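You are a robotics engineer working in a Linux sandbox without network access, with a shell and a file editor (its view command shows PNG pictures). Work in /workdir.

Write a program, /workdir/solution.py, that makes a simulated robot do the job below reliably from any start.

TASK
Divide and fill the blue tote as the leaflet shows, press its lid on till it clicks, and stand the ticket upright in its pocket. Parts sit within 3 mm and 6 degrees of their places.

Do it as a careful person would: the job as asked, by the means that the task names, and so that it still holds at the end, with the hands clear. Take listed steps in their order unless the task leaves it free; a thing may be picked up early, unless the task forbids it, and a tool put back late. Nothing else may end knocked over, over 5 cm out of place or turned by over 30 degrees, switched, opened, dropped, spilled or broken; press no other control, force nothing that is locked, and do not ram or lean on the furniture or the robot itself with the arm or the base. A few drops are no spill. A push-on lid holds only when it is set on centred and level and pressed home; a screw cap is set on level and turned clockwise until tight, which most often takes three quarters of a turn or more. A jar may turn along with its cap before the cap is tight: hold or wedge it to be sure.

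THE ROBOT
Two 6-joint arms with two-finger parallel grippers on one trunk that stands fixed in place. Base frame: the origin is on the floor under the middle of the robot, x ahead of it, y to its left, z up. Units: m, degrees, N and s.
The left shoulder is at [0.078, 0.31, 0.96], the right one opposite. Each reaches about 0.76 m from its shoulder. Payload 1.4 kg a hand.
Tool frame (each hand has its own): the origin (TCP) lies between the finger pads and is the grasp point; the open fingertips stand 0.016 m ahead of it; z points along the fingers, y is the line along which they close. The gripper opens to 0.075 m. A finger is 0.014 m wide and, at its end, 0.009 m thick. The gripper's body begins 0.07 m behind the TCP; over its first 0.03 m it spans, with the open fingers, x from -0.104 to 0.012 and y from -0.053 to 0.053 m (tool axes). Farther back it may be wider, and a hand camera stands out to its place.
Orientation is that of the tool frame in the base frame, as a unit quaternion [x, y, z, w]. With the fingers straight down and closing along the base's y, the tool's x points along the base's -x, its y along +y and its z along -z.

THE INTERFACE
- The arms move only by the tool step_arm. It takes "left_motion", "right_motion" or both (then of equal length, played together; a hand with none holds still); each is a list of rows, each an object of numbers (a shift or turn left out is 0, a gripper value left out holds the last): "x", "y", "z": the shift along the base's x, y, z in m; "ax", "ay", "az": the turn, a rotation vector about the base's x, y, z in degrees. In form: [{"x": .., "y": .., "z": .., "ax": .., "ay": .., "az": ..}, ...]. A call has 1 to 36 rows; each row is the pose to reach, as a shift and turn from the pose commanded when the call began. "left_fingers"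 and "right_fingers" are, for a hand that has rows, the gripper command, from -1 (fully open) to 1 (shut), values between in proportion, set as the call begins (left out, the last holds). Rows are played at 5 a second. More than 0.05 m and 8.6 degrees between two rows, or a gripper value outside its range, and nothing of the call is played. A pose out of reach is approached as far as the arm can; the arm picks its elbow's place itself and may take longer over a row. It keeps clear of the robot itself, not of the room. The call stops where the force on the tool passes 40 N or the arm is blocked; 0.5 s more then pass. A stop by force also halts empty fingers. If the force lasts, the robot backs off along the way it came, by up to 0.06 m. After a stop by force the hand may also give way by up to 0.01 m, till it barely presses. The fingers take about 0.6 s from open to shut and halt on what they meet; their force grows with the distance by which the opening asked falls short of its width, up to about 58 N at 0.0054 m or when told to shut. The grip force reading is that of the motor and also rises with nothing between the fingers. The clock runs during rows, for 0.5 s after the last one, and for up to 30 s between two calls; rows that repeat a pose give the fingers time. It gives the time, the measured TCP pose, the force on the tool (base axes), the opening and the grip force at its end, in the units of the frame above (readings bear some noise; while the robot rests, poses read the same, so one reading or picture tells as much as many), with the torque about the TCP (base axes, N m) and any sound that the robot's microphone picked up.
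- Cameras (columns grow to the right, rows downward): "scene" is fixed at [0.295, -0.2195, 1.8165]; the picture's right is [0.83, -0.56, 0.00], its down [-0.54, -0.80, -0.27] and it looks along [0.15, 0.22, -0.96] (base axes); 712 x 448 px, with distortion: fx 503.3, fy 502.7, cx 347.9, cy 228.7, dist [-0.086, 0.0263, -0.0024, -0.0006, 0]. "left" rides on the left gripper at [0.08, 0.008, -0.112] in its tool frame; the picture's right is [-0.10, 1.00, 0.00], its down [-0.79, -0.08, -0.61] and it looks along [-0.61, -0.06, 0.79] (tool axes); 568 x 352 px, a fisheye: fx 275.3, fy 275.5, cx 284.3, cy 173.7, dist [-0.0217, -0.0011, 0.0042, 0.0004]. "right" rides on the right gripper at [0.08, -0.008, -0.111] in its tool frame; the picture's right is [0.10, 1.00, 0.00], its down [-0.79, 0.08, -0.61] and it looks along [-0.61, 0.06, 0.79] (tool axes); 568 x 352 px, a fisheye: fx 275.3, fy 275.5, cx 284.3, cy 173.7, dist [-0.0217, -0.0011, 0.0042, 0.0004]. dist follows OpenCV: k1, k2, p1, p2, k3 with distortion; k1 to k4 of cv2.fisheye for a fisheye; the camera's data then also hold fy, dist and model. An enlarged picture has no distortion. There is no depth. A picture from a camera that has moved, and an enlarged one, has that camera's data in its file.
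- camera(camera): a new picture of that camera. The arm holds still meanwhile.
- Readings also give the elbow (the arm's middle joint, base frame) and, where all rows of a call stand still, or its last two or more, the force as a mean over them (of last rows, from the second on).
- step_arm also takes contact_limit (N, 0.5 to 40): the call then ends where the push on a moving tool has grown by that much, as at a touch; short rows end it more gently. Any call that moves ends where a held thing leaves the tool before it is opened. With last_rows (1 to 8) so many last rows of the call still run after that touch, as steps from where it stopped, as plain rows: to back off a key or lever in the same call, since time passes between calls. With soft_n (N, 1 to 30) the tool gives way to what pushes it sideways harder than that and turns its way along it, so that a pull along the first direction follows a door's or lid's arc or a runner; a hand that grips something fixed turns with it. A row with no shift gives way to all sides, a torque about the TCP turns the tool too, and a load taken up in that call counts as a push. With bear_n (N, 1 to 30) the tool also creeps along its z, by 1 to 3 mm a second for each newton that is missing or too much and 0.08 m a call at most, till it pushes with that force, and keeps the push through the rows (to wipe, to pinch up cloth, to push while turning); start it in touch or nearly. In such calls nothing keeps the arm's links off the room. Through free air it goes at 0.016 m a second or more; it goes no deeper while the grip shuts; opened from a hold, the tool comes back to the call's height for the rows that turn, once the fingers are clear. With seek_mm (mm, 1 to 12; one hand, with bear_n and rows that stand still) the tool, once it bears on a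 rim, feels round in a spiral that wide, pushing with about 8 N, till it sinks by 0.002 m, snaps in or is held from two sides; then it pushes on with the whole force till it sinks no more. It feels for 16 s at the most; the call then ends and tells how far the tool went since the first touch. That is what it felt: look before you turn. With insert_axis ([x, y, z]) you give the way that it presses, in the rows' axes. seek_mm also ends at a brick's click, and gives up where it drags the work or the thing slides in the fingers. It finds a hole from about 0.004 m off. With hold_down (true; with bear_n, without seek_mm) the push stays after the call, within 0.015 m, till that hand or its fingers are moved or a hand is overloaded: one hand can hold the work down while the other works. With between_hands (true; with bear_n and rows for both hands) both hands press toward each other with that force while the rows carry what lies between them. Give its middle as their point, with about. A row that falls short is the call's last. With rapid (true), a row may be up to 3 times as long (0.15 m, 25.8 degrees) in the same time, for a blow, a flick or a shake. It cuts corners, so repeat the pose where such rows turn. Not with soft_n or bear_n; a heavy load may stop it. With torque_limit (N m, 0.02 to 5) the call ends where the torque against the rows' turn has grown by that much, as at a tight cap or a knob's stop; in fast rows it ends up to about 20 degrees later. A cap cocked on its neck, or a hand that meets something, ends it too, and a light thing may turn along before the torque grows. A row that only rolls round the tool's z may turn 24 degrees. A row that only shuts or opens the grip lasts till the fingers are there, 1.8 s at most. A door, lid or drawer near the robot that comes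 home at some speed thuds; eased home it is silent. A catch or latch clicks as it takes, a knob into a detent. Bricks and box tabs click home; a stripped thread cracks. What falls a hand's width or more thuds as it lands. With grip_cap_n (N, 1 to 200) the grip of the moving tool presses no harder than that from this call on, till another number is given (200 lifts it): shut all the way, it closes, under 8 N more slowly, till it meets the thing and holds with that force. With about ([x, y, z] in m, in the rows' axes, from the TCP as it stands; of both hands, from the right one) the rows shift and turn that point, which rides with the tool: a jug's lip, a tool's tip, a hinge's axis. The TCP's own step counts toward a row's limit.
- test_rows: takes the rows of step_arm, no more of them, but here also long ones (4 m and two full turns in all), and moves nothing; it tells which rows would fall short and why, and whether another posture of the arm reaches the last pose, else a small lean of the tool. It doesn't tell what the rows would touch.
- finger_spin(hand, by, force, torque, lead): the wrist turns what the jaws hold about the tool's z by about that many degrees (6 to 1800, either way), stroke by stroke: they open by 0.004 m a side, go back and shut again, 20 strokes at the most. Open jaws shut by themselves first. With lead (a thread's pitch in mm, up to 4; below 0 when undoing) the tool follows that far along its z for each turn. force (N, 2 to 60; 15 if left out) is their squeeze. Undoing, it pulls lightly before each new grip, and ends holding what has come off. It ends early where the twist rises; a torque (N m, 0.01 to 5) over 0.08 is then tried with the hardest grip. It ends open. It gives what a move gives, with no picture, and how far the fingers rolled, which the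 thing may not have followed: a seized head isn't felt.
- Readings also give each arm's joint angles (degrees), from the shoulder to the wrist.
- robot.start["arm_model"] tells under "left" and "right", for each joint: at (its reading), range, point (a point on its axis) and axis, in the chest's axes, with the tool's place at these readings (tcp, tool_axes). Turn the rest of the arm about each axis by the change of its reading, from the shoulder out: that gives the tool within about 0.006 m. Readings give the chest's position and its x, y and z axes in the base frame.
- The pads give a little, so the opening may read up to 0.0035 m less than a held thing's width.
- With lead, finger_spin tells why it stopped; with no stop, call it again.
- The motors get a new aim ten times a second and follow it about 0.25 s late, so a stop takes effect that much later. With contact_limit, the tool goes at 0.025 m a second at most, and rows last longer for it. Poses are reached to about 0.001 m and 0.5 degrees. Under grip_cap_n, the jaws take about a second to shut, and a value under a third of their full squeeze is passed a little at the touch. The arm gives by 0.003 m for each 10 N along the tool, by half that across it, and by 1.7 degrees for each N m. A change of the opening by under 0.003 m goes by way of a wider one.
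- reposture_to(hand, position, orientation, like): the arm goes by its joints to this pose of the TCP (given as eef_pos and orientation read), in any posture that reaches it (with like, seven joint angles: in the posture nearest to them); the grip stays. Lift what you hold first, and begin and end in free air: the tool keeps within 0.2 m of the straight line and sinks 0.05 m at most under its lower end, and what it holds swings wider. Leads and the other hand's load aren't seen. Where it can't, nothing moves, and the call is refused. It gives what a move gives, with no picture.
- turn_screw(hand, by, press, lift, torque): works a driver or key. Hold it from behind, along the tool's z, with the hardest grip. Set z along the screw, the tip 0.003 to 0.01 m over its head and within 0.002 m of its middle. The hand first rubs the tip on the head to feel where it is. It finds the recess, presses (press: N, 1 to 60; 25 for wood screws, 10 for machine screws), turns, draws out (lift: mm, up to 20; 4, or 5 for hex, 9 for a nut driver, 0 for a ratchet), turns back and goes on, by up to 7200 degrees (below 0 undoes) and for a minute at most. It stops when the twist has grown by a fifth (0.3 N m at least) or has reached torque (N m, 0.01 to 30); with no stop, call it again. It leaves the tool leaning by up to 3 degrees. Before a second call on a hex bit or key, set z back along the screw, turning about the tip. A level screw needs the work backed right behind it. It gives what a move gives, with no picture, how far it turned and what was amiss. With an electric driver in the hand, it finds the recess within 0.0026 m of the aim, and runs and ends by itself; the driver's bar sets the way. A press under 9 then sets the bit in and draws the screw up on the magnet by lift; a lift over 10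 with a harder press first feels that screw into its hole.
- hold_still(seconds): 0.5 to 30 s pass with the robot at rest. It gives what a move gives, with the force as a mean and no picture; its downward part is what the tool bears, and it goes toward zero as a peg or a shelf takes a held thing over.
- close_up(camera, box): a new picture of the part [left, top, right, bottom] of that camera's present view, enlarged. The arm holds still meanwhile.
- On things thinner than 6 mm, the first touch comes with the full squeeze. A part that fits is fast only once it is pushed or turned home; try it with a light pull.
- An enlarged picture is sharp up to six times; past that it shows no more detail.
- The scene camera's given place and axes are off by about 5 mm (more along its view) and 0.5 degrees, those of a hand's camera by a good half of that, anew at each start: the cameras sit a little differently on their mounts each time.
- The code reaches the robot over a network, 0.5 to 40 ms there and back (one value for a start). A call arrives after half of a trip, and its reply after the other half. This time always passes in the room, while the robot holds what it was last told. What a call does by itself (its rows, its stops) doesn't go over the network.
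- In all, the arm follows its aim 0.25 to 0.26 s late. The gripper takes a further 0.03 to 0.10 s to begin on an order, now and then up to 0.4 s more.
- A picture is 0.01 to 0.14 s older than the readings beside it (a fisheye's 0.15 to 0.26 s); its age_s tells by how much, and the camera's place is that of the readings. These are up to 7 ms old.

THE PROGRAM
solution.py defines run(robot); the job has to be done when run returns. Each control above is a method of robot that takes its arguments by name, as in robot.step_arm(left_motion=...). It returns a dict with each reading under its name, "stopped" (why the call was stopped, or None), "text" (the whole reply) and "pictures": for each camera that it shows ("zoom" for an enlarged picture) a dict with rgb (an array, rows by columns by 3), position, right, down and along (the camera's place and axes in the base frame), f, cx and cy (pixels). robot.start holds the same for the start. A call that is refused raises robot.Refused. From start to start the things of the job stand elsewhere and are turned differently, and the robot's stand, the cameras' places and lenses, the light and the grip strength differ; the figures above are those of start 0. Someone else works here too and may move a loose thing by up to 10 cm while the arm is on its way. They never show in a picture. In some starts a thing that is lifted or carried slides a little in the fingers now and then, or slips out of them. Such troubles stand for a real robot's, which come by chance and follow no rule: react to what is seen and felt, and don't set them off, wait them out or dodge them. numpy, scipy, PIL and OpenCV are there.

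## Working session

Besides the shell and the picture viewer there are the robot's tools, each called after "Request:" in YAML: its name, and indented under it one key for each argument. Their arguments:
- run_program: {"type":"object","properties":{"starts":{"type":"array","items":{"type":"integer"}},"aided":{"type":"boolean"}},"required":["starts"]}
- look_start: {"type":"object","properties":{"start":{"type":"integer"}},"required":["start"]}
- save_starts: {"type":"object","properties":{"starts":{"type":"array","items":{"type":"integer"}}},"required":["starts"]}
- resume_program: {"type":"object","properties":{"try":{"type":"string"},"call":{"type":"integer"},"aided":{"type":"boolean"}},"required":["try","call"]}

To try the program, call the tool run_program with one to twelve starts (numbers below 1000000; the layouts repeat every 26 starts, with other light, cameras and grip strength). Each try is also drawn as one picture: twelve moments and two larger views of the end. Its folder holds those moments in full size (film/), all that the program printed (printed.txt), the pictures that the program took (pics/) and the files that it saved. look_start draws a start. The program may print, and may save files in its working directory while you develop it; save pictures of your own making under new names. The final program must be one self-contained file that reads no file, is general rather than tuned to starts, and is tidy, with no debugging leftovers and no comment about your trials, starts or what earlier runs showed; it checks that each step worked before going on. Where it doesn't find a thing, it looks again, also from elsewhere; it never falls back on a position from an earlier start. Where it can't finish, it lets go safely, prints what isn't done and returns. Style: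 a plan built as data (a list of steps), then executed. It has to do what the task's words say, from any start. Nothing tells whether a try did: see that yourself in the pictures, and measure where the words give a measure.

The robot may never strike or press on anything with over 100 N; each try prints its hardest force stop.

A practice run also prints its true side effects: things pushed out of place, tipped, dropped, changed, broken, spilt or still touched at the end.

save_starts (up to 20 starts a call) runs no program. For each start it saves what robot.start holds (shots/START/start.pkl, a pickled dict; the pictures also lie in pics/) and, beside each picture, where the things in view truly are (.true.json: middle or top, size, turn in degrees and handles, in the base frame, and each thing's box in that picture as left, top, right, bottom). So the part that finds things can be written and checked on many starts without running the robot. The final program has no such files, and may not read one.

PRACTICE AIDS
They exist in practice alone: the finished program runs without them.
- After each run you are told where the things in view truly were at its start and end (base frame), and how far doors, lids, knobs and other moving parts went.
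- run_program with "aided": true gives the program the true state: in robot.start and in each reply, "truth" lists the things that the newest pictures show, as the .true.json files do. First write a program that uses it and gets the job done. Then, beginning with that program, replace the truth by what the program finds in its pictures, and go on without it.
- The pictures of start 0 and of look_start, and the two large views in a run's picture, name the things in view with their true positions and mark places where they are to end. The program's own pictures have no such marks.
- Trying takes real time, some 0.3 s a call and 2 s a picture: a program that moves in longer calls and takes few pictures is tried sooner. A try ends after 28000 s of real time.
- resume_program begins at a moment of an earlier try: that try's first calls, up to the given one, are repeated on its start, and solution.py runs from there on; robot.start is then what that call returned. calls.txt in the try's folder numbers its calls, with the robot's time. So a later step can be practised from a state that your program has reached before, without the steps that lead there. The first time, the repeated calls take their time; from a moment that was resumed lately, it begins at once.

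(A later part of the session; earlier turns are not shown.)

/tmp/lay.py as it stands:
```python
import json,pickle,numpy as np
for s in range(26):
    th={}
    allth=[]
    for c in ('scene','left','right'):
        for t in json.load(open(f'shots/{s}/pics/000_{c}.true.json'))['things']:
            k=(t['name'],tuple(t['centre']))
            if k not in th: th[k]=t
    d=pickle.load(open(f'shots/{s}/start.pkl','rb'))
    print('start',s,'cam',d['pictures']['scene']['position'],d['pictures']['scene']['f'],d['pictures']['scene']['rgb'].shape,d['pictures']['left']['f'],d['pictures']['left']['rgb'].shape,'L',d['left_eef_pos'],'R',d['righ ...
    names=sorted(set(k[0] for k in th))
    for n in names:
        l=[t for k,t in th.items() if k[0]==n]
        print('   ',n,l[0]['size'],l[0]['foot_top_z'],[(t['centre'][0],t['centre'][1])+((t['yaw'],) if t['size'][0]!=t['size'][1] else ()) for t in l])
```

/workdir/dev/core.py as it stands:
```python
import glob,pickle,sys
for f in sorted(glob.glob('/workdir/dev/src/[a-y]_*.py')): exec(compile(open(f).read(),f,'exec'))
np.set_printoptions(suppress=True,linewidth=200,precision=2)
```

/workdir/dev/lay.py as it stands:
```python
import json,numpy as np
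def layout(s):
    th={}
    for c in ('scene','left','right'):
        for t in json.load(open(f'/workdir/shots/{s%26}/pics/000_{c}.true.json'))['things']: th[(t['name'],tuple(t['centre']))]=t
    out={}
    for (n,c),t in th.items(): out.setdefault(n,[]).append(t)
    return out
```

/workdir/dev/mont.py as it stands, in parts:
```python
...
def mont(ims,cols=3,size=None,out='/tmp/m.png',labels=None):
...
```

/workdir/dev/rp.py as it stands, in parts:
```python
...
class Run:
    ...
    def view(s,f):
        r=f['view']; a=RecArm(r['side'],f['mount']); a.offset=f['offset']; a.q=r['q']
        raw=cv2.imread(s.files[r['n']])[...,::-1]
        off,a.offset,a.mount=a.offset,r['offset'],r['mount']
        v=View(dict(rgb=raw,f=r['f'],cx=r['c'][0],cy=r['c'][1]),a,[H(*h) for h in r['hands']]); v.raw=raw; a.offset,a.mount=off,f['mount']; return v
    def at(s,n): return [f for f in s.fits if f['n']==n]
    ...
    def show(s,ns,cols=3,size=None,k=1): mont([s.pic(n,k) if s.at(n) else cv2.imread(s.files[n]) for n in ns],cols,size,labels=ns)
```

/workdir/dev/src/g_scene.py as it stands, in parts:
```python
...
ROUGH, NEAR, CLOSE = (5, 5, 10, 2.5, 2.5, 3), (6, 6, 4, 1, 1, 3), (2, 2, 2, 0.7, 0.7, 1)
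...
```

```bash
cd /workdir/dev; cat src/i_work*
```

```text
# ---------------------------------------------------------------- handling things

SURE = {TOTE: 0.6, CLOSED: 0.5, LID: 0.6, RACK: 0.45, LONG: 0.5, SHORT: 0.5, TICKET: 0.35, SLEEVE: 0.35, FERRULE: 0.35, SPACER: 0.35}
IN_HAND = (2, 1, 2, 1, 2, 1), (5, 2, 6, 2, 8, 2)


def corners(thing, margin=14):
    shape = thing.shape
    low, high = ([-shape.radius] * 2 + [0], [shape.radius] * 2 + [60]) if shape in TUBES else (shape.low.min(0), shape.high.max(0))
    return place(thing.pose, list(itertools.product(*zip(np.subtract(low, margin), np.add(high, margin)))))


class Worker(Scene):
    """Picks things up and sets them down, looking before each touch."""
    grip = None

    def refit(self, view, thing, *spreads):
        """Update a thing from a view, trying the spreads in turn; tell whether it was seen."""
        for spread in spreads:
            match = view.fit(self.group(thing), thing.pose, spread, self.others(thing))
            if match.score > SURE[thing.shape] and match.points > 45:
                thing.put(match.pose, thing.base)
                return True
        return False

    def find(self, arm, thing):
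        """Look for a standing thing that isn't where it was, from one side after another."""
        floor = MAT if thing is self.tote else RACK_FLOOR if thing is self.rack else TABLE
        apart_from = [other for other in self.things if other is not thing and other.base is None]
        for side in ALL_ROUND:
            views = self.circle(arm, thing.position, [side], 170)
            area = thing.position[:2] + [[-200], [200]]
            for _, match in self.spot(views, self.group(thing), floor, area, [(other.shape, other.pose) for other in apart_from]):
                if match.score > max(SURE[thing.shape], 0.45) + 0.05 and all(apart(match.pose, other.pose) > 25 for other in apart_from):
                    ways = symmetries(LID if thing is self.tote else thing.shape)
                    same = min(ways, key=lambda way: abs(untwist(inverse(thing.pose) @ match.pose @ way)[5]))
                    note("FOUND", thing.name, untwist(inverse(thing.pose) @ match.pose @ same))
                    thing.put(match.pose @ same if thing is self.tote else levelled(match.pose @ same, floor))
                    return
        raise Trouble(f"the {thing.name} can't be found")

    def hover(self, arm, stand, target, heights, tolerance, held=None, width=None, rise=35):
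        """Bring the tool to `target(height)`, which depends on `stand`, till the camera sees it there."""
        stage = 0
        for _ in range(8):
            arm.settle(arm.within_reach(target(heights[stage])), rise, width=width if stage or held else 0)
            view = self.view(arm, np.vstack([corners(thing) for thing in (stand, held) if thing]))
            if held and not (self.grip.is_firm() and (self.refit(view, held, *IN_HAND) or stage)):
                raise Trouble(f"the {held.name} isn't seen in the fingers")
            if not self.refit(view, stand, NEAR):
                self.find(arm, stand)
                stage = 0
                continue
            point = held.local if held else shift(z=16)
            wanted, reached = arm.within_reach(target(heights[stage])) @ point, arm.pose @ point
            error, off = untwist(inverse(wanted) @ reached), apart(wanted, reached)
            note("hover", stand.name, error)
            if stage and off < tolerance and np.abs(error[3:]).max() < 1.5 * tolerance:
                return
            stage = int(off < 15)
        if not stage or off > 2 * tolerance + 1:
            raise Trouble(f"the hand doesn't come to rest over the {stand.name}")

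    def fetch(self, grip):
        """Line the fingers up over a thing and grip it."""
        arm, thing, hold = grip.arm, grip.thing, grip.hold
        thing.put(thing.pose @ grip.start, thing.base)
        self.call(arm)
        planned = thing.pose
        self.hover(arm, thing.base or thing, lambda z: shift(z=z) @ thing.pose @ hold.pose, (60, 28), 2.0, width=hold.opening)
        if apart(thing.pose, planned) > 25:
            raise Trouble(f"the {thing.name} has been moved")
        arm.move(thing.pose @ hold.pose, step=10, rest=2)
        note("down", untwist(inverse(arm.target) @ arm.pose))
        arm.grip(0)
        note("width", arm.width)
        if not grip.is_firm():
            arm.grip(hold.opening)
            arm.lift(70)
            raise Trouble(f"the fingers missed the {thing.name}")
        thing.put(thing.pose, arm)
        thing.local[1, 3] = 0 if thing is not self.tote else thing.local[1, 3]
        self.grip = grip

    def release(self, gap, base=None):
        arm, thing = self.grip.arm, self.grip.thing
        self.grip = None
        thing.put(thing.pose, base)
        arm.grip(min(arm.width + gap, OPEN))
        arm.lift(70)

    def easiest(self, shape, goal):
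        """The best grip on any thing of a shape that isn't in its place yet; one that is in the tote comes first."""
        loose = [thing for thing in self.things if thing.shape is shape and not thing.in_place]
        if not loose:
            self.note_tubes(self.sweep())
            raise Trouble(f"a {shape.name} is missing")
        loose = [thing for thing in loose if thing.base is self.tote] or loose
        return min((best_grip(self.arms, thing, self.tote.pose @ goal, self.others(thing)) for thing in loose),
                   key=lambda grip: (grip.cost, grip.thing.position[0]))

    def take(self, shape, goal):
        """Pick up the handiest thing of a shape, unless one is held; return the arm, the thing and its goal."""
        if not self.grip:
            grip = self.easiest(shape, goal)
            if grip.cost == np.inf and shape in TUBES + (LID,):
                self.relay(grip.thing, goal)
                grip = self.easiest(shape, goal)
            if grip.cost == np.inf:
                raise Trouble(f"the {shape.name} is out of reach")
            note("TAKE", shape.name, grip.arm.side, round(180 - tilt_of(grip.hold.pose)), round(grip.cost, 1))
            racked = grip.thing.base is self.rack
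            self.fetch(grip)
            if racked:
                self.draw_rack()
            grip.arm.lift(85)
        return self.grip.arm, self.grip.thing, goal @ self.grip.end

    def draw_rack(self):
        """Draw the rack a little nearer by the gripped divider, if the next one is hard to reach."""
        arm, rack, home = self.grip.arm, self.rack, self.rack_home
        parts = [part for part in self.things if part.base is rack and part.shape is not TICKET]
        if not parts:
            return
        part = min(parts, key=lambda part: part.local[1, 3])
        radial = arm.radial(home[:, 3])
        sense = np.sign(wrap(bearing(home[:, 1]) - radial))
        places = [rack.pose] + [shift(*-way * turn("z", radial)[:3, 0]) @ home @ turn("z", sense * angle)
                                for way, angle in ((12, 8), (20, 13), (30, 17))]
        costs = [min(hold.cost + effort(arm, pose @ part.local @ hold.pose, hold.opening, []) for hold in holds(part.shape))
                 for pose in places]
        choice = int(np.argmin(np.maximum(costs, 2.4)))
        if choice:
            note("DRAW", costs)
            in_hand = inverse(arm.pose) @ rack.pose
            arm.move(shift(z=-2) @ levelled(places[choice], rack.position[2]) @ inverse(levelled(rack.pose, rack.position[2])) @ arm.target,
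                     step=5, rest=2)
            note("DRAW", untwist(inverse(places[choice]) @ arm.pose @ in_hand))
            rack.put(levelled(arm.pose @ in_hand, RACK_FLOOR))

    def free_spots(self, thing):
        """Places among the other things where a thing can stand on the table, the nearest first."""
        about = np.array([other.position for other in self.things if other.base is None] + [self.tote_home[:3, 3] + [90, -250, 0]])
        spots = [standing(x, y, TABLE, bearing(thing.pose[:, 0])) for x in np.arange(self.tote_home[0, 3], about[:, 0].max(), 20)
                 for y in np.arange(about[:, 1].min(), about[:, 1].max(), 20)]
        rim = thing.shape.top_edge()[0] * [1, 1, 0.2]
        for spot in sorted(spots, key=lambda spot: apart(spot, thing.pose))[:400]:
            room = min(shape.distance(place(inverse(pose) @ spot, rim)).min() for shape, pose in self.others(thing))
            if room > 25 and (thing is self.lid or apart(spot, self.tote_home) > 160):
                yield spot

    def relay(self, thing, goal, later=()):
        """Set a thing that no grip takes to its goal on the nearest free spot from which one does."""
        others = self.others(thing)
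        for spot in self.free_spots(thing):
            grip = best_grip(self.arms, thing, spot, others)
            if grip.cost < np.inf and best_grip(self.arms, Thing(thing.shape, spot), self.tote.pose @ goal, others + list(later)).cost < 5.5:
                note("RELAY", thing.name, thing.position, spot[:3, 3], grip.arm.side, round(180 - tilt_of(grip.hold.pose)))
                self.fetch(grip)
                grip.arm.lift(85)
                return self.set_down(spot @ grip.end)
        raise Trouble(f"the {thing.name} is out of reach")

    def set_down(self, spot):
        """Stand the held thing on the table."""
        arm, thing = self.grip.arm, self.grip.thing
        arm.settle(shift(z=40) @ spot @ inverse(thing.local), 45)
        self.refit(self.view(arm, corners(thing)), thing, *IN_HAND)
        arm.settle(shift(z=20) @ spot @ inverse(thing.local), 30)
        arm.move(shift(z=-3) @ spot @ inverse(thing.local), step=7, rest=2)
        self.release(18)
        thing.put(levelled(thing.pose, TABLE))

    def offset(self, thing, goal):
        return untwist(inverse(self.tote.pose @ goal) @ thing.pose)

    def line_up(self, goal, heights, tolerance=1.0, rise=35):
        arm, thing = self.grip.arm, self.grip.thing
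        self.hover(arm, self.tote, lambda z: self.tote.pose @ shift(z=z) @ goal @ inverse(thing.local), heights, tolerance, thing, rise=rise)

    def guide(self, poses, swing=0.0):
        """Lead the held thing through poses in the tote's frame, the first joint pulling `swing` degrees aside."""
        arm, thing = self.grip.arm, self.grip.thing
        poses = [self.tote.pose @ pose @ inverse(thing.local) for pose in poses]
        arm.target = poses[-1]
        arm.play([arm.joints(pose) + [swing, 0, 0, 0, 0, 0] for pose in poses + poses[-1:] * 2])

    def lower(self, goal, path):
        """Lower the held thing along (x, y, z) steps from its goal; tell the height that it got to."""
        arm, thing = self.grip.arm, self.grip.thing
        self.guide([goal @ shift(*step) for step in path])
        note("lower", path[-1][2], self.offset(thing, goal), arm.reply[arm.side + "_ft_force"])
        return self.offset(thing, goal)[2]

    def slide_in(self, mouth, bias, heights, rise=35):
        """A plate comes down a little to one end of its slot and slides along till that end drops in too."""
        outward = (inverse(self.tote.pose @ mouth) @ turn("z", self.grip.arm.radial(self.tote.position)))[:2, :2]
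        along, inward = np.array([np.sign(outward[0] @ [1, -1]), 0]), np.array([0, -outward[1, 0]])
        slide = (-1.2, 0, 5), (-1.2, 0.5, 0.5), (0.3, 1, -0.5), (1.8, 1, -1.5), (1.8, 0.5, -5), (0.6, 0, -8)
        self.line_up(mouth @ shift(*(bias - 1.2) * along), heights, rise=rise)
        return self.lower(mouth, [(*(bias + x) * along + y * inward, z) for x, y, z in slide])

    def recover(self):
        """Rise clear after a trouble, and look for a thing that has left the fingers."""
        for arm in self.arms:
            if arm.pose[2, 3] < 860:
                arm.lift(865 - arm.pose[2, 3])
        if self.grip:
            self.grip.arm.grip(0)
            if not self.grip.is_firm():
                arm, thing, self.grip = self.grip.arm, self.grip.thing, None
                note("DROP", thing.name, thing.position, place(inverse(self.tote.pose), thing.position))
                thing.put(levelled(thing.pose, TABLE))
                self.find(arm, thing)

    def withdraw(self):
        """Set down whatever is still held, and take both hands away."""
        if self.grip:
            arm, thing = self.grip.arm, self.grip.thing
            spots = (spot @ way for spot in self.free_spots(thing) for way in symmetries(thing.shape))
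            self.set_down(next((spot for spot in spots if arm.margin(shift(z=40) @ spot @ inverse(thing.local)) > 0),
                               self.tote.pose @ shift(z=44)))
        for arm in self.arms:
            self.park(arm)
```

```bash
cd /workdir/dev; cat src/j_job* src/k_run*; cat devtail.py xa.py; cat rp.py dv.py
```

```text
# ---------------------------------------------------------------- the steps of the job

BIASES = 0, -0.6, 0.6, -1.2, 1.2, 0
FLOOR, RIB_TOP = 4.0, 41.0
LID_PLACE = shift(z=38)
TICKET_PLACE = shift(0, -64, FLOOR)


def cornered(end, x, z, lean=8):
    """The ticket at its pocket, with the lower corner at that end down at `x` and `z`."""
    return standing(end * x, -66.5, z, -1.3 * end) @ turn("x", lean) @ turn("y", 4.5 * end) @ shift(-32 * end)


class Packer(Worker):
    """Each step does its part of the job and checks it, or raises Trouble."""

    def face_tote(self):
        """Turn the empty tote on its spot till the left hand can put in all that the rack holds."""
        arm, tote = self.left, self.tote

        def cost(yaw):
            pose = standing(*tote.position, yaw)
            goals = {SHORT: standing(0, 0, FLOOR, 90), TICKET: cornered(self.far_end(pose), 28, 40)}
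            return abs(wrap(yaw - bearing(tote.pose[:, 0]))) / 180 + sum(
                min(best_grip([arm], Thing(shape, part.pose), pose @ goals[shape], [(CLOSED, pose)] * (shape is TICKET)).cost, 9)
                for part in self.things if (shape := part.shape) in goals)

        yaw = min(arm.radial(tote.position) + np.array([-15, 165]), key=cost)
        note("YAW", bearing(tote.pose[:, 0]), yaw, [cost(y) for y in arm.radial(tote.position) + np.array([-15, 165])])
        for _ in range(5):
            angle = wrap(yaw - bearing(tote.pose[:, 0]))
            if abs(angle) < 12:
                return
            self.turn_tote(arm, angle)
        raise Trouble("the tote doesn't turn")

    def turn_tote(self, arm, angle):
        """Turn the tote by its wall, as far towards the angle as the wrist goes."""
        tote = self.tote

        def sweep(hold):
            poses = [levelled(tote.pose, tote.position[2]) @ turn("z", part) @ hold.pose
                     for part in np.linspace(0, angle, int(abs(angle) / 6) + 2)]
            return list(itertools.takewhile(lambda pose: min(arm.margin(pose), arm.margin(shift(z=25) @ pose)) > 3, poses))

        hold = max(holds(TOTE), key=lambda hold: len(sweep(hold)) - effort(arm, tote.pose @ hold.pose, hold.opening, self.others(tote)))
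        self.fetch(Grip(0, arm, tote, hold, np.eye(4), np.eye(4)))
        poses = sweep(hold)
        arm.lift(20)
        arm.play([arm.joints(shift(z=24) @ pose) for pose in poses])
        arm.move(shift(z=-3) @ poses[-1], step=9, rest=2)
        self.release(14)
        if not self.refit(self.view(arm, corners(tote)), tote, ROUGH):
            self.find(arm, tote)

    def ready_lid(self):
        """Bring the lid nearer now if the filled tote would stand in the hand's way."""
        filled = [(Blocks("filled tote", "any", [(-62, 62, -54, 54, 0, 64)], 0), self.tote.pose)]
        others = [(shape, pose) for shape, pose in self.others(self.lid) if shape not in TUBES]
        if best_grip(self.arms, self.lid, self.tote.pose @ LID_PLACE, others + filled).cost == np.inf:
            self.relay(self.lid, LID_PLACE, filled)

    def inspect(self, arm, thing, goal, spread):
        """Look at a thing that was put into the tote; return its offset from its goal."""
        view = self.view(arm, corners(self.tote))
        thing.put(self.tote.pose @ goal, self.tote)
        seen = self.refit(view, self.tote, NEAR), self.refit(view, thing, spread)
        note("PLACED", thing.name, seen, place(inverse(self.tote.pose), thing.position), self.offset(thing, goal))
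        return self.offset(thing, goal)

    def slot_divider(self, shape, goal):
        arm, thing, goal = self.take(shape, goal)
        for bias in BIASES:
            if self.slide_in(goal @ shift(z=RIB_TOP - FLOOR), bias, (24, 11)) < -1.5:
                height = self.lower(goal, [(0, 0, z) for z in (23, 17, 11, 5, -1, -3)])
                if height < 9:
                    break
            arm.lift(54 - self.offset(thing, goal)[2])
        else:
            raise Trouble(f"the {thing.name} doesn't go into its slots")
        if height > 1:
            self.lower(goal, [(0, 0, -4 - height)])
        self.release(8, self.tote)
        self.inspect(arm, thing, goal, (0.7, 0.7, 4, 2, 3, 0.5))
        thing.put(self.tote.pose @ goal, self.tote)
        thing.in_place = True

    def stand_tube(self, shape, goal):
        arm, thing, goal = self.take(shape, goal)
        for _ in range(5):
            self.line_up(goal, (74, 49))
            if self.lower(goal, [(0, 0, z) for z in (42, 35, 28)]) < 33.5:
                break
            arm.lift(30)
        else:
            raise Trouble(f"the {thing.name} doesn't go into its cell")
        self.lower(goal, [(0, 0, z) for z in (21, 14, 7, 2, -1.5)])
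        self.release(9, self.tote)
        off = np.hypot(*self.inspect(arm, thing, goal, (3, 3, 0.5, 0.3, 0.3, 0.01))[:2])
        thing.tries += 1
        if shape is not SLEEVE and off > 2.0 + 0.3 * thing.tries:
            raise Trouble(f"the {thing.name} stands {off:.1f} mm off its place")
        thing.in_place = True

    def clicked(self):
        return any("snap" in arm.heard for arm in self.arms)

    def close_tote(self):
        if not self.clicked():
            self.press_lid(self.set_lid())
        if not self.clicked():
            raise Trouble("the lid didn't click")
        self.tote.shape = CLOSED
        self.things = [thing for thing in self.things if thing.base is not self.tote and thing is not self.lid]

    def set_lid(self):
        arm, lid, goal = self.take(LID, LID_PLACE)
        for _ in range(5):
            self.line_up(goal, (43, 15))
            if self.lower(goal, [(0, 0, z) for z in (10, 7, 4, 1, -3)]) < 3.5:
                self.release(20)
                return arm
            arm.lift(25)
        raise Trouble("the lid doesn't go over the rim")

    def press_lid(self, arm):
        """Press ever harder on the middle of the handle, with the fingers shut, till the lid snaps."""
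        def handle(z=0):
            return shift(*place(self.lid.pose, [0, 0, 54 + z])) @ tip_at(0, 0, 0, arm.radial(self.lid.position), 10)

        self.hover(arm, self.lid, handle, (40, 15), 1.5, width=0)
        arm.move(handle(), step=5, rest=2)
        for depth in range(30, 140, 12):
            clicked = self.clicked()
            arm.play([arm.pressing(handle(), depth)] * 3)
            note("press", depth, (arm.pose - handle())[:3, 3], arm.reply[arm.side + "_ft_force"])
            if clicked or arm.reply[arm.side + "_ft_force"][2] > 30:
                break
        arm.play([arm.joints(handle())] * 2)
        arm.lift(60)

    def far_end(self, tote):
        """1 if the pocket's +x end is the one farther from the left shoulder, else -1."""
        return np.sign(np.cos(np.radians(bearing(tote[:, 0]) - self.left.radial(tote[:, 3]))))

    def pocket_ticket(self):
        """The ticket is held by its edges and leans outward, so that the fingers pass the lid.

        One corner goes in through the pocket's open front and follows its back to the end, till the other drops in.
        """
        end = self.far_end(self.tote.pose)
        arm, ticket, _ = self.take(TICKET, cornered(end, 28, 20))

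        def bottom():
            return place(inverse(self.tote.pose) @ ticket.pose, [[32, 0, 0], [-32, 0, 0]])

        def lead(start, goal, swing):
            self.guide([cornered(end, *point) @ self.grip.end for point in np.linspace(start, goal, 4)[1:]], -end * arm.sign * swing)
            note("go", goal, bottom().ravel(), untwist(inverse(self.tote.pose) @ ticket.pose @ inverse(self.grip.end))[3:], arm.reply[arm.side + "_ft_force"])

        for _ in range(4):
            self.line_up(cornered(end, 22, 30) @ self.grip.end, (50, 0), 1.5, 55)
            note("go", untwist(ticket.local))
            lead((22, 30), (22, 17), 0)
            lead((22, 17), (22, 17), 1.7)
            for x in range(38, 54, 3):
                lead((x - 6, 15), (x, 15), 1.5)
                if bottom()[:, 2].max() < 20.5:
                    break
            lead((35, 15, 8), (34, 8, 6.5), 1.0)
            seen = self.refit(self.view(arm, corners(self.tote)), self.tote, NEAR)
            note("go", seen, bottom().ravel())
            if bottom()[:, 2].max() < 18.5 and bottom()[:, 1].mean() > -66:
                break
            arm.lift(30)
        else:
            raise Trouble("the ticket doesn't go into the pocket")
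        self.release(20, self.tote)
        ticket.in_place = True

    def check_ticket(self):
        """Look from above and in front of the pocket whether the ticket stands in it."""
        ticket = next(thing for thing in self.things if thing.shape is TICKET)
        for arm, out in (self.left, 70), (self.right, 50), (self.left, 110):
            for view in self.circle(arm, place(self.tote.pose, [0, -64 - out, 20]), [(0, 5, 280)], 130):
                ticket.put(self.tote.pose @ TICKET_PLACE, self.tote)
                note("PLACED", self.refit(view, self.tote, NEAR), self.refit(view, ticket, (1, 1.5, 4, 5, 2, 1)), self.offset(ticket, TICKET_PLACE),
                     [t["tilt"] for t in view.truth or [] if "ticket" in t["name"]])


# ---------------------------------------------------------------- the plan and its execution

TRIES = 5
PLAN = [
    ("find the things on the table", Packer.survey),
    ("turn the tote towards the left hand", Packer.face_tote),
    ("have the lid within reach", Packer.ready_lid),
    *[("slot in a long divider", Packer.slot_divider, LONG, shift(0, y, FLOOR)) for y in (13, -24)],
    *[("slot in a short divider", Packer.slot_divider, SHORT, standing(x, 0, FLOOR, 90)) for x in (-21.5, 21.5)],
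    *[(f"stand a {shape.name} in its cell", Packer.stand_tube, shape, shift(x, y, FLOOR))
      for shape, y in ((SLEEVE, 34.5), (FERRULE, -5.5), (SPACER, -40)) for x in (0, -43, 43)],
    ("press the lid on till it clicks", Packer.close_tote),
    ("stand the ticket in its pocket", Packer.pocket_ticket),
    ("see that the ticket stands upright", Packer.check_ticket),
]


def attempt(robot, packer, words, action, *arguments):
    """Do a step, again after each trouble; tell whether it worked."""
    for count in range(TRIES):
        try:
            if count:
                packer.recover()
            action(packer, *arguments)
            return True
        except (Trouble, robot.Refused) as trouble:
            note("trouble", trouble)
            print(f"Trouble while trying to {words}: {trouble}")
    return False


def run(robot):
    packer = Packer(robot)
    done = len(list(itertools.takewhile(lambda step: attempt(robot, packer, *step), PLAN)))
    clear = attempt(robot, packer, "take the hands away", Packer.withdraw)
    undone = [step[0] for step in PLAN[done:]] + ["take the hands away"] * (not clear)
    print("Not done: " + "; ".join(undone) if undone else "The tote is filled and shut, and the ticket stands in its pocket.")


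# ---------------------------------------------------------------- development only
import pickle, time, traceback
np.set_printoptions(suppress=True, linewidth=200, precision=1)
SHAPES = {s.name: s for s in (TOTE, CLOSED, LID, RACK, LONG, SHORT, TICKET) + TUBES}
class Proxy:
    def __init__(self, robot): self.robot, self.start, self.Refused, self.n, self.last, self.calls = robot, robot.start, robot.Refused, 0, robot.start, []
    def __getattr__(self, name):
        def call(**k):
            r = getattr(self.robot, name)(**k); self.n += 1
            if name != 'close_up':
                self.last = r; self.calls.append((self.n, {a: b for a, b in r.items() if a not in ('pictures', 'truth')}))
                tail = r['text'].split('\n')[0]
                if 'commanded pose now' in r['text'] and not r['stopped'] or r.get('heard') and 'snap' not in str(r['heard']):
                    print('  #%d' % self.n, r['stopped'], [l[:150] for l in r['text'].split('\n') if any(w in l for w in ('click', 'thud', 'heard', 'sound', 'short'))])
            else: self.truth = r.get('truth')
            return r
        return call
FITS = []
NOTES = open('notes.txt', 'w')
def note(*a):
    print('#%d' % PROXY.n, *a, file=NOTES, flush=True)
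    if a[0] in LOUD: print('#%d' % PROXY.n, *a)
LOUD = ('LID', 'PRESS', 'TROUBLE')
_init, _fit = View.__init__, View.fit
def init(self, picture, arm, hands):
    _init(self, picture, arm, hands); self.n = PROXY.n; self.truth = PROXY.truth
    self.rec = dict(n=self.n, side=arm.side, q=arm.q, f=self.focal, c=self.centre, hands=[(h.width, h.pose) for h in hands], truth=self.truth, offset=arm.offset, mount=arm.mount)
def fit(self, group, guess, spread, others=()):
    m = _fit(self, group, guess, spread, others)
    FITS.append(dict(view=self.rec, offset=self.arm.offset, mount=self.arm.mount, group=[(s.name, p) for s, p in group], guess=guess, spread=spread, others=[(s.name, p) for s, p in others], pose=m.pose, score=m.score, points=m.points, info=m.information, last=self.n == PROXY.n))
    return m
View.__init__, View.fit = init, fit
def save(w, extra=None):
    ix = lambda b: None if b is None else b.side if isinstance(b, Arm) else w.things.index(b)
    pickle.dump(dict(arms=[{k: v for k, v in a.__dict__.items() if k not in ('robot', 'reply', 'lens')} for a in w.arms], lens=[{k: v for k, v in a.lens.items() if k != 'rgb'} for a in w.arms],
                     things=[(t.name, t.local, ix(t.base)) for t in w.things], extra=extra, n=PROXY.n), open('state%03d.pkl' % PROXY.n, 'wb'))
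def restore(cls, robot, path):
    d = pickle.load(open(path, 'rb')); w = cls.__new__(cls); w.arms = []
    for a, lens in zip(d['arms'], d['lens']):
        arm = Arm.__new__(Arm); arm.__dict__.update(a); arm.robot, arm.lens, arm.reply = robot, lens, robot.start; w.arms.append(arm)
    w.left, w.right = w.arms; w.things = []
    for n, local, _ in d['things']: t = Thing(SHAPES[n], local); w.things.append(t)
    for t, (_, _, b) in zip(w.things, d['things']): t.base = None if b is None else getattr(w, b) if isinstance(b, str) else w.things[b]
    w.tote, w.lid, w.rack = [[t for t in w.things if t.shape is s][0] for s in (TOTE, LID, RACK)]; PROXY.n = d['n']
    return w, d['extra']
job = run
def run(robot):
    global PROXY
    PROXY = Proxy(robot); t0 = time.time()
    try: main(PROXY)
    except Exception: traceback.print_exc(limit=-3, file=__import__('sys').stdout)
    finally: pickle.dump((FITS, PROXY.calls), open('log.pkl', 'wb')); print('calls', PROXY.n, 'time', PROXY.last['time'])
LOUD=('FOUND','RELAY','DROP','FEW','DRAW')
def main(robot): job(robot)
from dv import *
SH={s.name:s for s in (TOTE,CLOSED,LID,RACK,LONG,SHORT,TICKET)+TUBES}
NM={'tote':'blue tote','lid':'tote lid','long divider':'long divider','short divider':'short divider','ticket':'batch ticket','red sleeve':'anodised grip sleeve','chrome ferrule':'grooved chrome ferrule','black tube':'blacked spacer tube'}
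class H:
    def __init__(s,w,p): s.width,s.pose=w,p
class Run:
    def __init__(s,name):
        s.dir=sorted(glob.glob('/workdir/runs/%s*'%name))[-1]; s.fits,c=pickle.load(open(s.dir+'/log.pkl','rb')); s.calls=dict(c)
        first=min(s.calls); zs=[n for n in range(first-3,max(max(s.calls),s.fits[-1]['view']['n'])+9) if n not in s.calls and (n>first or any(f['view']['n']==n for f in s.fits))]; s.files=dict(zip(zs,sorted(glob.glob(s.dir+'/pics/*zoom.png'))))
        for f in s.fits: f['n']=f['view']['n']; f['G']=[(SH[n],p) for n,p in f['group']]; f['O']=[(SH[n],p) for n,p in f['others']]; f['name']=f['group'][0][0] if len(f['group'])==1 else 'rack'
    def view(s,f):
        r=f['view']; a=RecArm(r['side'],f['mount']); a.offset=f['offset']; a.q=r['q']
        raw=cv2.imread(s.files[r['n']])[...,::-1]
        off,a.offset,a.mount=a.offset,r['offset'],r['mount']
        v=View(dict(rgb=raw,f=r['f'],cx=r['c'][0],cy=r['c'][1]),a,[H(*h) for h in r['hands']]); v.raw=raw; a.offset,a.mount=off,f['mount']; return v
    def at(s,n): return [f for f in s.fits if f['n']==n]
    def pic(s,n,k=1,last=9):
        F=s.at(n)[-last:]; v=s.view(F[0]); im=overlay(v,[],k)
        for j,f in enumerate(F):
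            for u in v.contour(f['G'],f['pose'],f['O'])[0]: cv2.circle(im,tuple(np.round(((u+.5)*k-.5)*8).astype(int)),6,[(0,255,0),(0,255,255),(0,0,255)][j%3],-1,cv2.LINE_AA,3)
        return im
    def table(s,a=0,b=9999):
        for f in s.fits:
            if a<=f['n']<=b and f['last']: print(f['n'],f['view']['side'][0],f['name'],'%.2f'%f['score'],f['points'],np.round(untwist(inverse(f['guess'])@f['pose']),1))
    def truth(s,n,name): return [(np.round(np.array(t['centre'])*1e3).astype(int).tolist(),t['yaw']) for t in s.at(n)[0]['view']['truth'] or [] if t['name']==NM[name]]
    def show(s,ns,cols=3,size=None,k=1): mont([s.pic(n,k) if s.at(n) else cv2.imread(s.files[n]) for n in ns],cols,size,labels=ns)
from core import *
from mont import mont
from lay import layout
MOUNT={'left':twist([79.9,7.7,-111.5,-28.43,-31.34,91.76]),'right':twist([80.2,-7.9,-111.5,-30.58,-27.72,81.10])}
def q6(r,h): q=r[h+'_joint angles']; return np.array([q[0],q[1],q[3],q[4],q[5],q[6]])
class FakeArm:
    def __init__(s,r,h): s.sign=1 if h=='left' else -1; s.q=q6(r,h); s.width=r[h+'_width']*1e3; s.mount=MOUNT[h]; s.offset=np.zeros(6)
    def eye_at(s,q): return forward(s.sign,q+s.offset)@s.mount
    @property
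    def pose(s): return forward(s.sign,s.q+s.offset)
def oldviews(run):
    log=pickle.load(open(f'/workdir/runs/{run}/log.pkl','rb')); V={}
    for i,(n,k,r) in enumerate(log):
        if 'left_eef_pos' in r: last=r
        if n=='close_up' and k['camera']!='scene':
            a=FakeArm(last,k['camera']); V[i]=View(r['pictures']['zoom'],a,[a]); V[i].raw=r['pictures']['zoom']['rgb']; V[i].truth=r.get('truth')
    names=sorted(int(f.split('/')[-1][:3]) for f in glob.glob(f'/workdir/runs/{run}/pics/*zoom.png'))
    return dict(zip(names,V.values()))
def overlay(v,items,k=1,mask=True,others=()):
    im=np.ascontiguousarray(getattr(v,'raw',v.rgb).astype(np.uint8)[...,::-1])
    if mask: im[cv2.morphologyEx(v.free,cv2.MORPH_GRADIENT,np.ones((2,2),np.uint8))>0]=(255,0,255)
    im=cv2.resize(im,None,fx=k,fy=k,interpolation=cv2.INTER_CUBIC)
    for j,(g,T) in enumerate(items):
        for u in v.contour(g,T,others)[0]: cv2.circle(im,tuple(np.round(((u+.5)*k-.5)*8).astype(int)),6,[(0,255,0),(0,255,255),(0,0,255)][j%3],-1,cv2.LINE_AA,3)
    return im
def one(s): return [(s,np.eye(4))]
def tpose(t):
    T=standing(t['centre'][0]*1e3,t['centre'][1]*1e3,t['foot_top_z'][0]*1e3,t['yaw'])
    return T@shift(y=5.5) if t['name']=='blue tote' else T
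def show(T): return np.r_[T[:3,3],untwist(turn('z',-bearing(T[:,0]))@T)[3:5],bearing(T[:,0])]
def ortho(v,T,axis,val,ra,rb,s=8,gamma=0.7,grid=5):
    import v0
    return v0.ortho(dict(rgb=v.raw,f=v.focal,cx=v.centre[0],cy=v.centre[1]),(lambda M:(M.__setitem__((slice(0,3),3),M[:3,3]/1e3),M)[1])(inverse(v.eye)@T),axis,val,ra,rb,s,gamma,grid)
class RecArm:
    def __init__(s,side,mount): s.side=side; s.sign=1 if side=='left' else -1; s.mount=s.nominal_mount=mount; s.offset=np.zeros(6)
    def eye_at(s,q): return forward(s.sign,q+s.offset)@s.mount
    @property
    def pose(s): return forward(s.sign,s.q+s.offset)
def recviews(run):
    log=pickle.load(open(f'/workdir/runs/{run}/log.pkl','rb')); A={}; V=[]
    for r in log:
        a=A.setdefault(r['side'],RecArm(r['side'],r['mount'])); a.q=r['q']; a.width=r['width']; p=dict(r['pic']); p['rgb']=cv2.imdecode(p['rgb'],1)
        v=View(p,a,[a]); v.raw=p['rgb']; v.tag=r['tag']; v.rec=r; V.append(v)
    return A,V
```

```bash
cd /workdir; ls runs | tail -12; ls runs/027_start48; ls shots | head -40; ls dev; cat dev/core.py dev/lay.py | head -40
```

```text
024_start14
024_start3
024_start7
025_start14
025_start3
026_start14
026_start3
027_start26
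027_start29
027_start36
027_start48
028_start36
calls.txt
film
film.png
log.pkl
notes.txt
pics
printed.txt
solution.py
0
1
10
11
12
13
14
15
16
17
18
19
2
20
21
22
23
24
25
3
4
5
6
7
8
9
006_start18.pkl
006_start2.pkl
009_start14.pkl
a.py
a2.py
a3.py
a4.py
a5.py
a6.py
build.sh
core.py
devtail.py
dv.py
e1.py
ed.py
k0.py
lay.py
leaf.py
mont.py
plot.py
rp.py
src
src_v1
src_v2
t1.py
t10.py
t11.py
t12.py
t13.py
t14.py
t15.py
t16.py
t17.py
t2.py
t3.py
t4.py
t5.py
t6.py
t7.py
t8.py
t9.py
toteviews.pkl
v0.py
x1.py
x10.py
x11.py
x12.py
x13.py
x14.py
x2.py
x3.py
x4.py
x5.py
x6.py
x7.py
x8.py
x9.py
xa.py
xbase.py
import glob,pickle,sys
for f in sorted(glob.glob('/workdir/dev/src/[a-y]_*.py')): exec(compile(open(f).read(),f,'exec'))
np.set_printoptions(suppress=True,linewidth=200,precision=2)
import json,numpy as np
def layout(s):
    th={}
    for c in ('scene','left','right'):
        for t in json.load(open(f'/workdir/shots/{s%26}/pics/000_{c}.true.json'))['things']: th[(t['name'],tuple(t['centre']))]=t
    out={}
    for (n,c),t in th.items(): out.setdefault(n,[]).append(t)
    return out
```

View /workdir/start0/pics/000_scene.png

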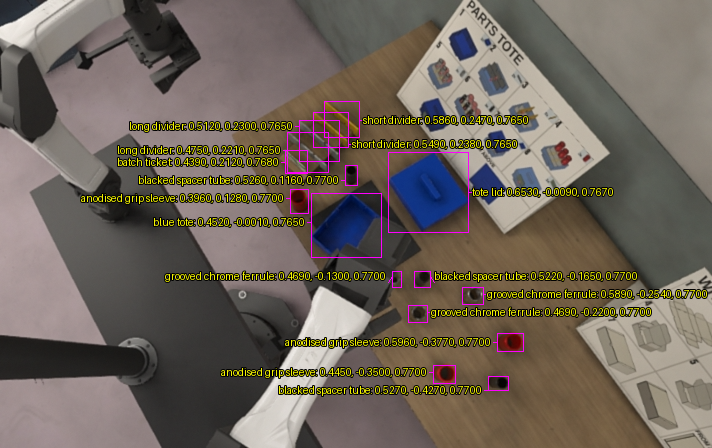

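```bash
cd /workdir/dev; cat > r1.py <<'E'
from rp import *
for name in ('027_start26','027_start29','027_start36','027_start48'):
    R=Run(name)
    print(name,[ (f['n'],len(f['group']),round(f['score'],2)) for f in R.fits if f['last'] and (f['name'] in('rack',) or (f['name'] in ('ticket','short divider','long divider') and abs(f['guess'][2,3]-746)<8 and f['spread']==NEAR))])
E
python3 r1.py
```

```text
027_start26 [(66, 5, 0.55), (68, 5, 0.55), (82, 4, 0.51), (84, 4, 0.46), (108, 3, 0.63), (110, 3, 0.64), (126, 2, 0.75), (128, 2, 0.62), (130, 2, 0.58), (132, 2, 0.62), (508, 1, 0.42), (518, 1, 0.43), (528, 1, 0.42), (538, 1, 0.4), (548, 1, 0.4)]
027_start29 [(49, 5, 0.67), (51, 5, 0.56), (66, 4, 0.64), (68, 4, 0.63), (85, 3, 0.63), (87, 3, 0.62), (103, 2, 0.73), (105, 2, 0.73), (107, 2, 0.64), (109, 2, 0.74)]
027_start36 [(82, 5, 0.54), (84, 5, 0.55), (102, 4, 0.58), (104, 4, 0.15), (107, 4, 0.57), (109, 4, 0.57), (111, 4, 0.56), (113, 4, 0.33), (118, 4, 0.4), (118, 4, 0.29), (121, 4, 0.55), (121, 4, 0.38), (124, 4, 0.1), (126, 4, 0.56), (126, 4, 0.18), (128, 4, 0.56), (130, 4, 0.59), (137, 4, 0.04), (139, 4, 0.47), (139, 4, 0.12), (141, 4, 0.31), (141, 4, 0.24), (144, 4, 0.44), (144, 4, 0.2), (147, 4, 0.04), (149, 4, 0.48), (149, 4, 0.13), (151, 4, 0.3), (151, 4, 0.25), (154, 4, 0.45), (154, 4, 0.37), (157, 4, 0.04), (159, 4, 0.48), (159, 4, 0.14), (161, 4, 0.29), (161, 4, 0.35), (164, 4, 0.43), (164, 4, 0.37), (167, 4, 0.04), (169, 4, 0.48), (169, 4, 0.12), (171, 4, 0.27), (171, 4, 0.36), (174, 4, 0.43), (174, 4, 0.26)]
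027_start48 [(47, 5, 0.69), (49, 5, 0.57), (63, 4, 0.48), (65, 4, 0.39), (68, 4, 0.61), (68, 4, 0.21), (71, 4, 0.48), (73, 4, 0.42), (76, 4, 0.6), (76, 4, 0.21), (79, 4, 0.31), (82, 4, 0.62), (82, 4, 0.44), (85, 4, 0.44), (88, 4, 0.61), (88, 4, 0.45), (91, 4, 0.31), (94, 4, 0.6), (94, 4, 0.52), (97, 4, 0.48), (104, 4, 0.41), (107, 4, 0.58), (107, 4, 0.21), (110, 4, 0.42), (113, 4, 0.59), (113, 4, 0.49), (116, 4, 0.43), (119, 4, 0.49), (119, 4, 0.27), (121, 4, 0.45), (121, 4, 0.28), (124, 4, 0.5), (124, 4, 0.33), (126, 4, 0.42), (129, 4, 0.49), (129, 4, 0.35), (131, 4, 0.46), (131, 4, 0.28), (134, 4, 0.5), (134, 4, 0.29), (136, 4, 0.41), (139, 4, 0.49), (139, 4, 0.31), (141, 4, 0.47), (141, 4, 0.28), (144, 4, 0.5), (144, 4, 0.5), (146, 4, 0.42), (149, 4, 0.56), (149, 4, 0.23), (152, 4, 0.42), (155, 4, 0.48), (155, 4, 0.25), (157, 4, 0.48), (157, 4, 0.28), (160, 4, 0.5), (160, 4, 0.33), (162, 4, 0.43), (165, 4, 0.52), (165, 4, 0.23), (168, 4, 0.42), (171, 4, 0.48), (171, 4, 0.21), (173, 4, 0.48), (173, 4, 0.29), (176, 4, 0.5), (176, 4, 0.34), (178, 4, 0.42), (181, 4, 0.48), (181, 4, 0.25), (183, 4, 0.46), (183, 4, 0.46), (186, 4, 0.52), (186, 4, 0.3), (188, 4, 0.43), (191, 4, 0.5), (191, 4, 0.38), (193, 4, 0.48), (193, 4, 0.28), (196, 4, 0.52), (196, 4, 0.51), (198, 4, 0.45), (200, 4, 0.4), (203, 4, 0.59), (203, 4, 0.4), (206, 4, 0.42), (209, 4, 0.54), (209, 4, 0.24), (212, 4, 0.43), (215, 4, 0.48), (215, 4, 0.29), (217, 4, 0.48), (217, 4, 0.28), (220, 4, 0.49), (220, 4, 0.36)]
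```

```bash
cd /workdir/dev; cat mont.py; cat > r2.py <<'E'
from rp import *
ims=[];lab=[]
for name,ns in (('027_start26',(66,84,128,508)),('027_start29',(51,87)),('027_start36',(84,102,109)),('027_start48',(49,65,79))):
    R=Run(name)
    for n in ns:
        ims.append(cv2.imread(R.files[n])); lab.append(name[-2:]+'#%d'%n)
print([i.shape for i in ims])
mont(ims,4,(480,380),labels=lab)
E
python3 r2.py
```

```text
import sys,cv2,numpy as np
def mont(ims,cols=3,size=None,out='/tmp/m.png',labels=None):
    h=max(i.shape[0] for i in ims); w=max(i.shape[1] for i in ims)
    o=[]
    for k,i in enumerate(ims):
        c=np.zeros((h,w,3),np.uint8); c[:i.shape[0],:i.shape[1]]=i
        if size: c=cv2.resize(c,None,fx=size/w,fy=size/w,interpolation=cv2.INTER_AREA if size<w else cv2.INTER_CUBIC)
        if labels: cv2.putText(c,str(labels[k]),(4,16),0,0.55,(0,255,255),1)
        o.append(c)
    while len(o)%cols: o.append(o[0]*0)
    cv2.imwrite(out,np.vstack([np.hstack(o[i:i+cols]) for i in range(0,len(o),cols)]))
if __name__=='__main__':
    f=sys.argv[3:]
    mont([cv2.imread(x) for x in f],int(sys.argv[1]),int(sys.argv[2]) or None,labels=[x.split('/')[-1] for x in f])
[(568, 568, 3), (568, 568, 3), (568, 568, 3), (568, 568, 3), (568, 568, 3), (568, 568, 3), (568, 568, 3), (568, 568, 3), (568, 568, 3), (568, 568, 3), (568, 568, 3), (568, 568, 3)]Traceback (most recent call last):
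  File "/workdir/dev/r2.py", line 8, in <module>
    mont(ims,4,(480,380),labels=lab)
    ~~~~^^^^^^^^^^^^^^^^^^^^^^^^^^^^
  File "/workdir/dev/mont.py", line 7, in mont
    if size: c=cv2.resize(c,None,fx=size/w,fy=size/w,interpolation=cv2.INTER_AREA if size<w else cv2.INTER_CUBIC)
                                    ~~~~^~
TypeError: unsupported operand type(s) for /: 'tuple' and 'int'
```

```bash
cd /workdir/dev; sed -i 's/(480,380)/450/' r2.py; python3 r2.py
```

```text
[(568, 568, 3), (568, 568, 3), (568, 568, 3), (568, 568, 3), (568, 568, 3), (568, 568, 3), (568, 568, 3), (568, 568, 3), (568, 568, 3), (568, 568, 3), (568, 568, 3), (568, 568, 3)]
```

View /tmp/m.png

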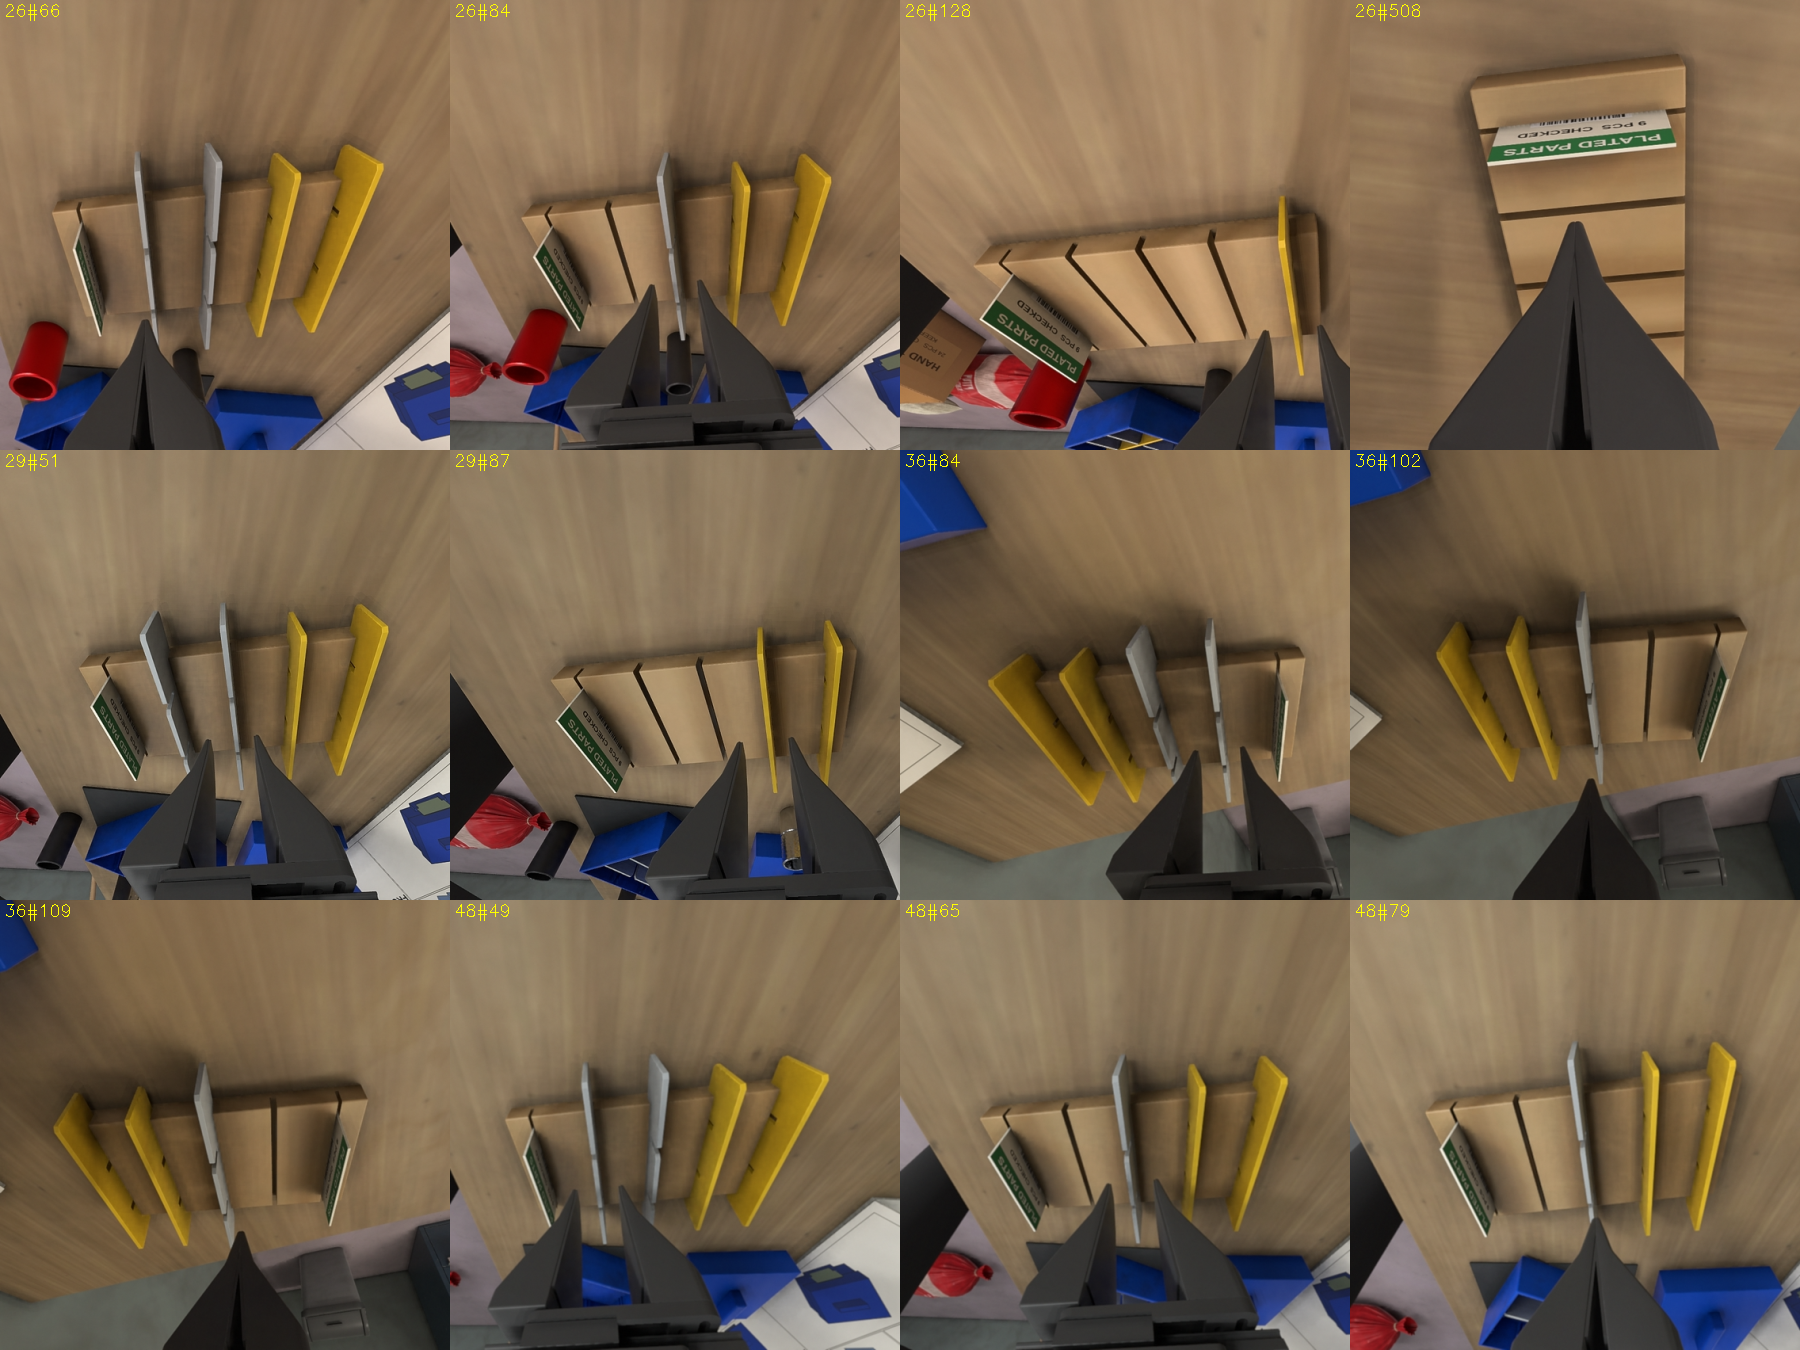

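```bash
cd /workdir/dev; cp -r src src_v3; cat ed.py; cat > r3.py <<'E'
from rp import *
import core
R=Run('027_start26')
# colour of wood top / slot / table
for name,n,pts in (('027_start26',508,[(300,290),(330,262),(450,300),(250,110),(290,100)]),('027_start36',102,[(330,280),(378,280),(330,180),(330,232)]),('027_start48',65,[(170,330),(158,320),(170,220),(170,268)])):
    R=Run(name); im=cv2.imread(R.files[n])[...,::-1]
    print([im[y,x].tolist() for x,y in pts])
R=Run('027_start26')
f=R.at(508)[0]; v=R.view(f); print(f['group'],show(f['pose']),show(f['guess']))
E
python3 r3.py
```

```text
def sub(f,a,b):
    p='/workdir/dev/src/'+f; s=open(p).read(); assert s.count(a)==1,(f,a[:60],s.count(a)); open(p,'w').write(s.replace(a,b))
[[176, 138, 96], [73, 54, 34], [131, 103, 77], [155, 123, 87], [167, 134, 94]]
[[114, 89, 58], [40, 29, 17], [103, 84, 60], [56, 42, 23]]
[[64, 51, 36], [33, 25, 16], [139, 118, 92], [148, 121, 86]]
[('ticket', array([[  1.,   0.,  -0.,  -0.],
       [  0.,   1.,  -0., -76.],
       [ -0.,  -0.,   1.,   0.],
       [  0.,   0.,   0.,   1.]]))] [510.84 218.5  741.65  -0.5    0.37 -76.63] [513.39 218.65 743.59  -0.73   0.48 -77.31]
```

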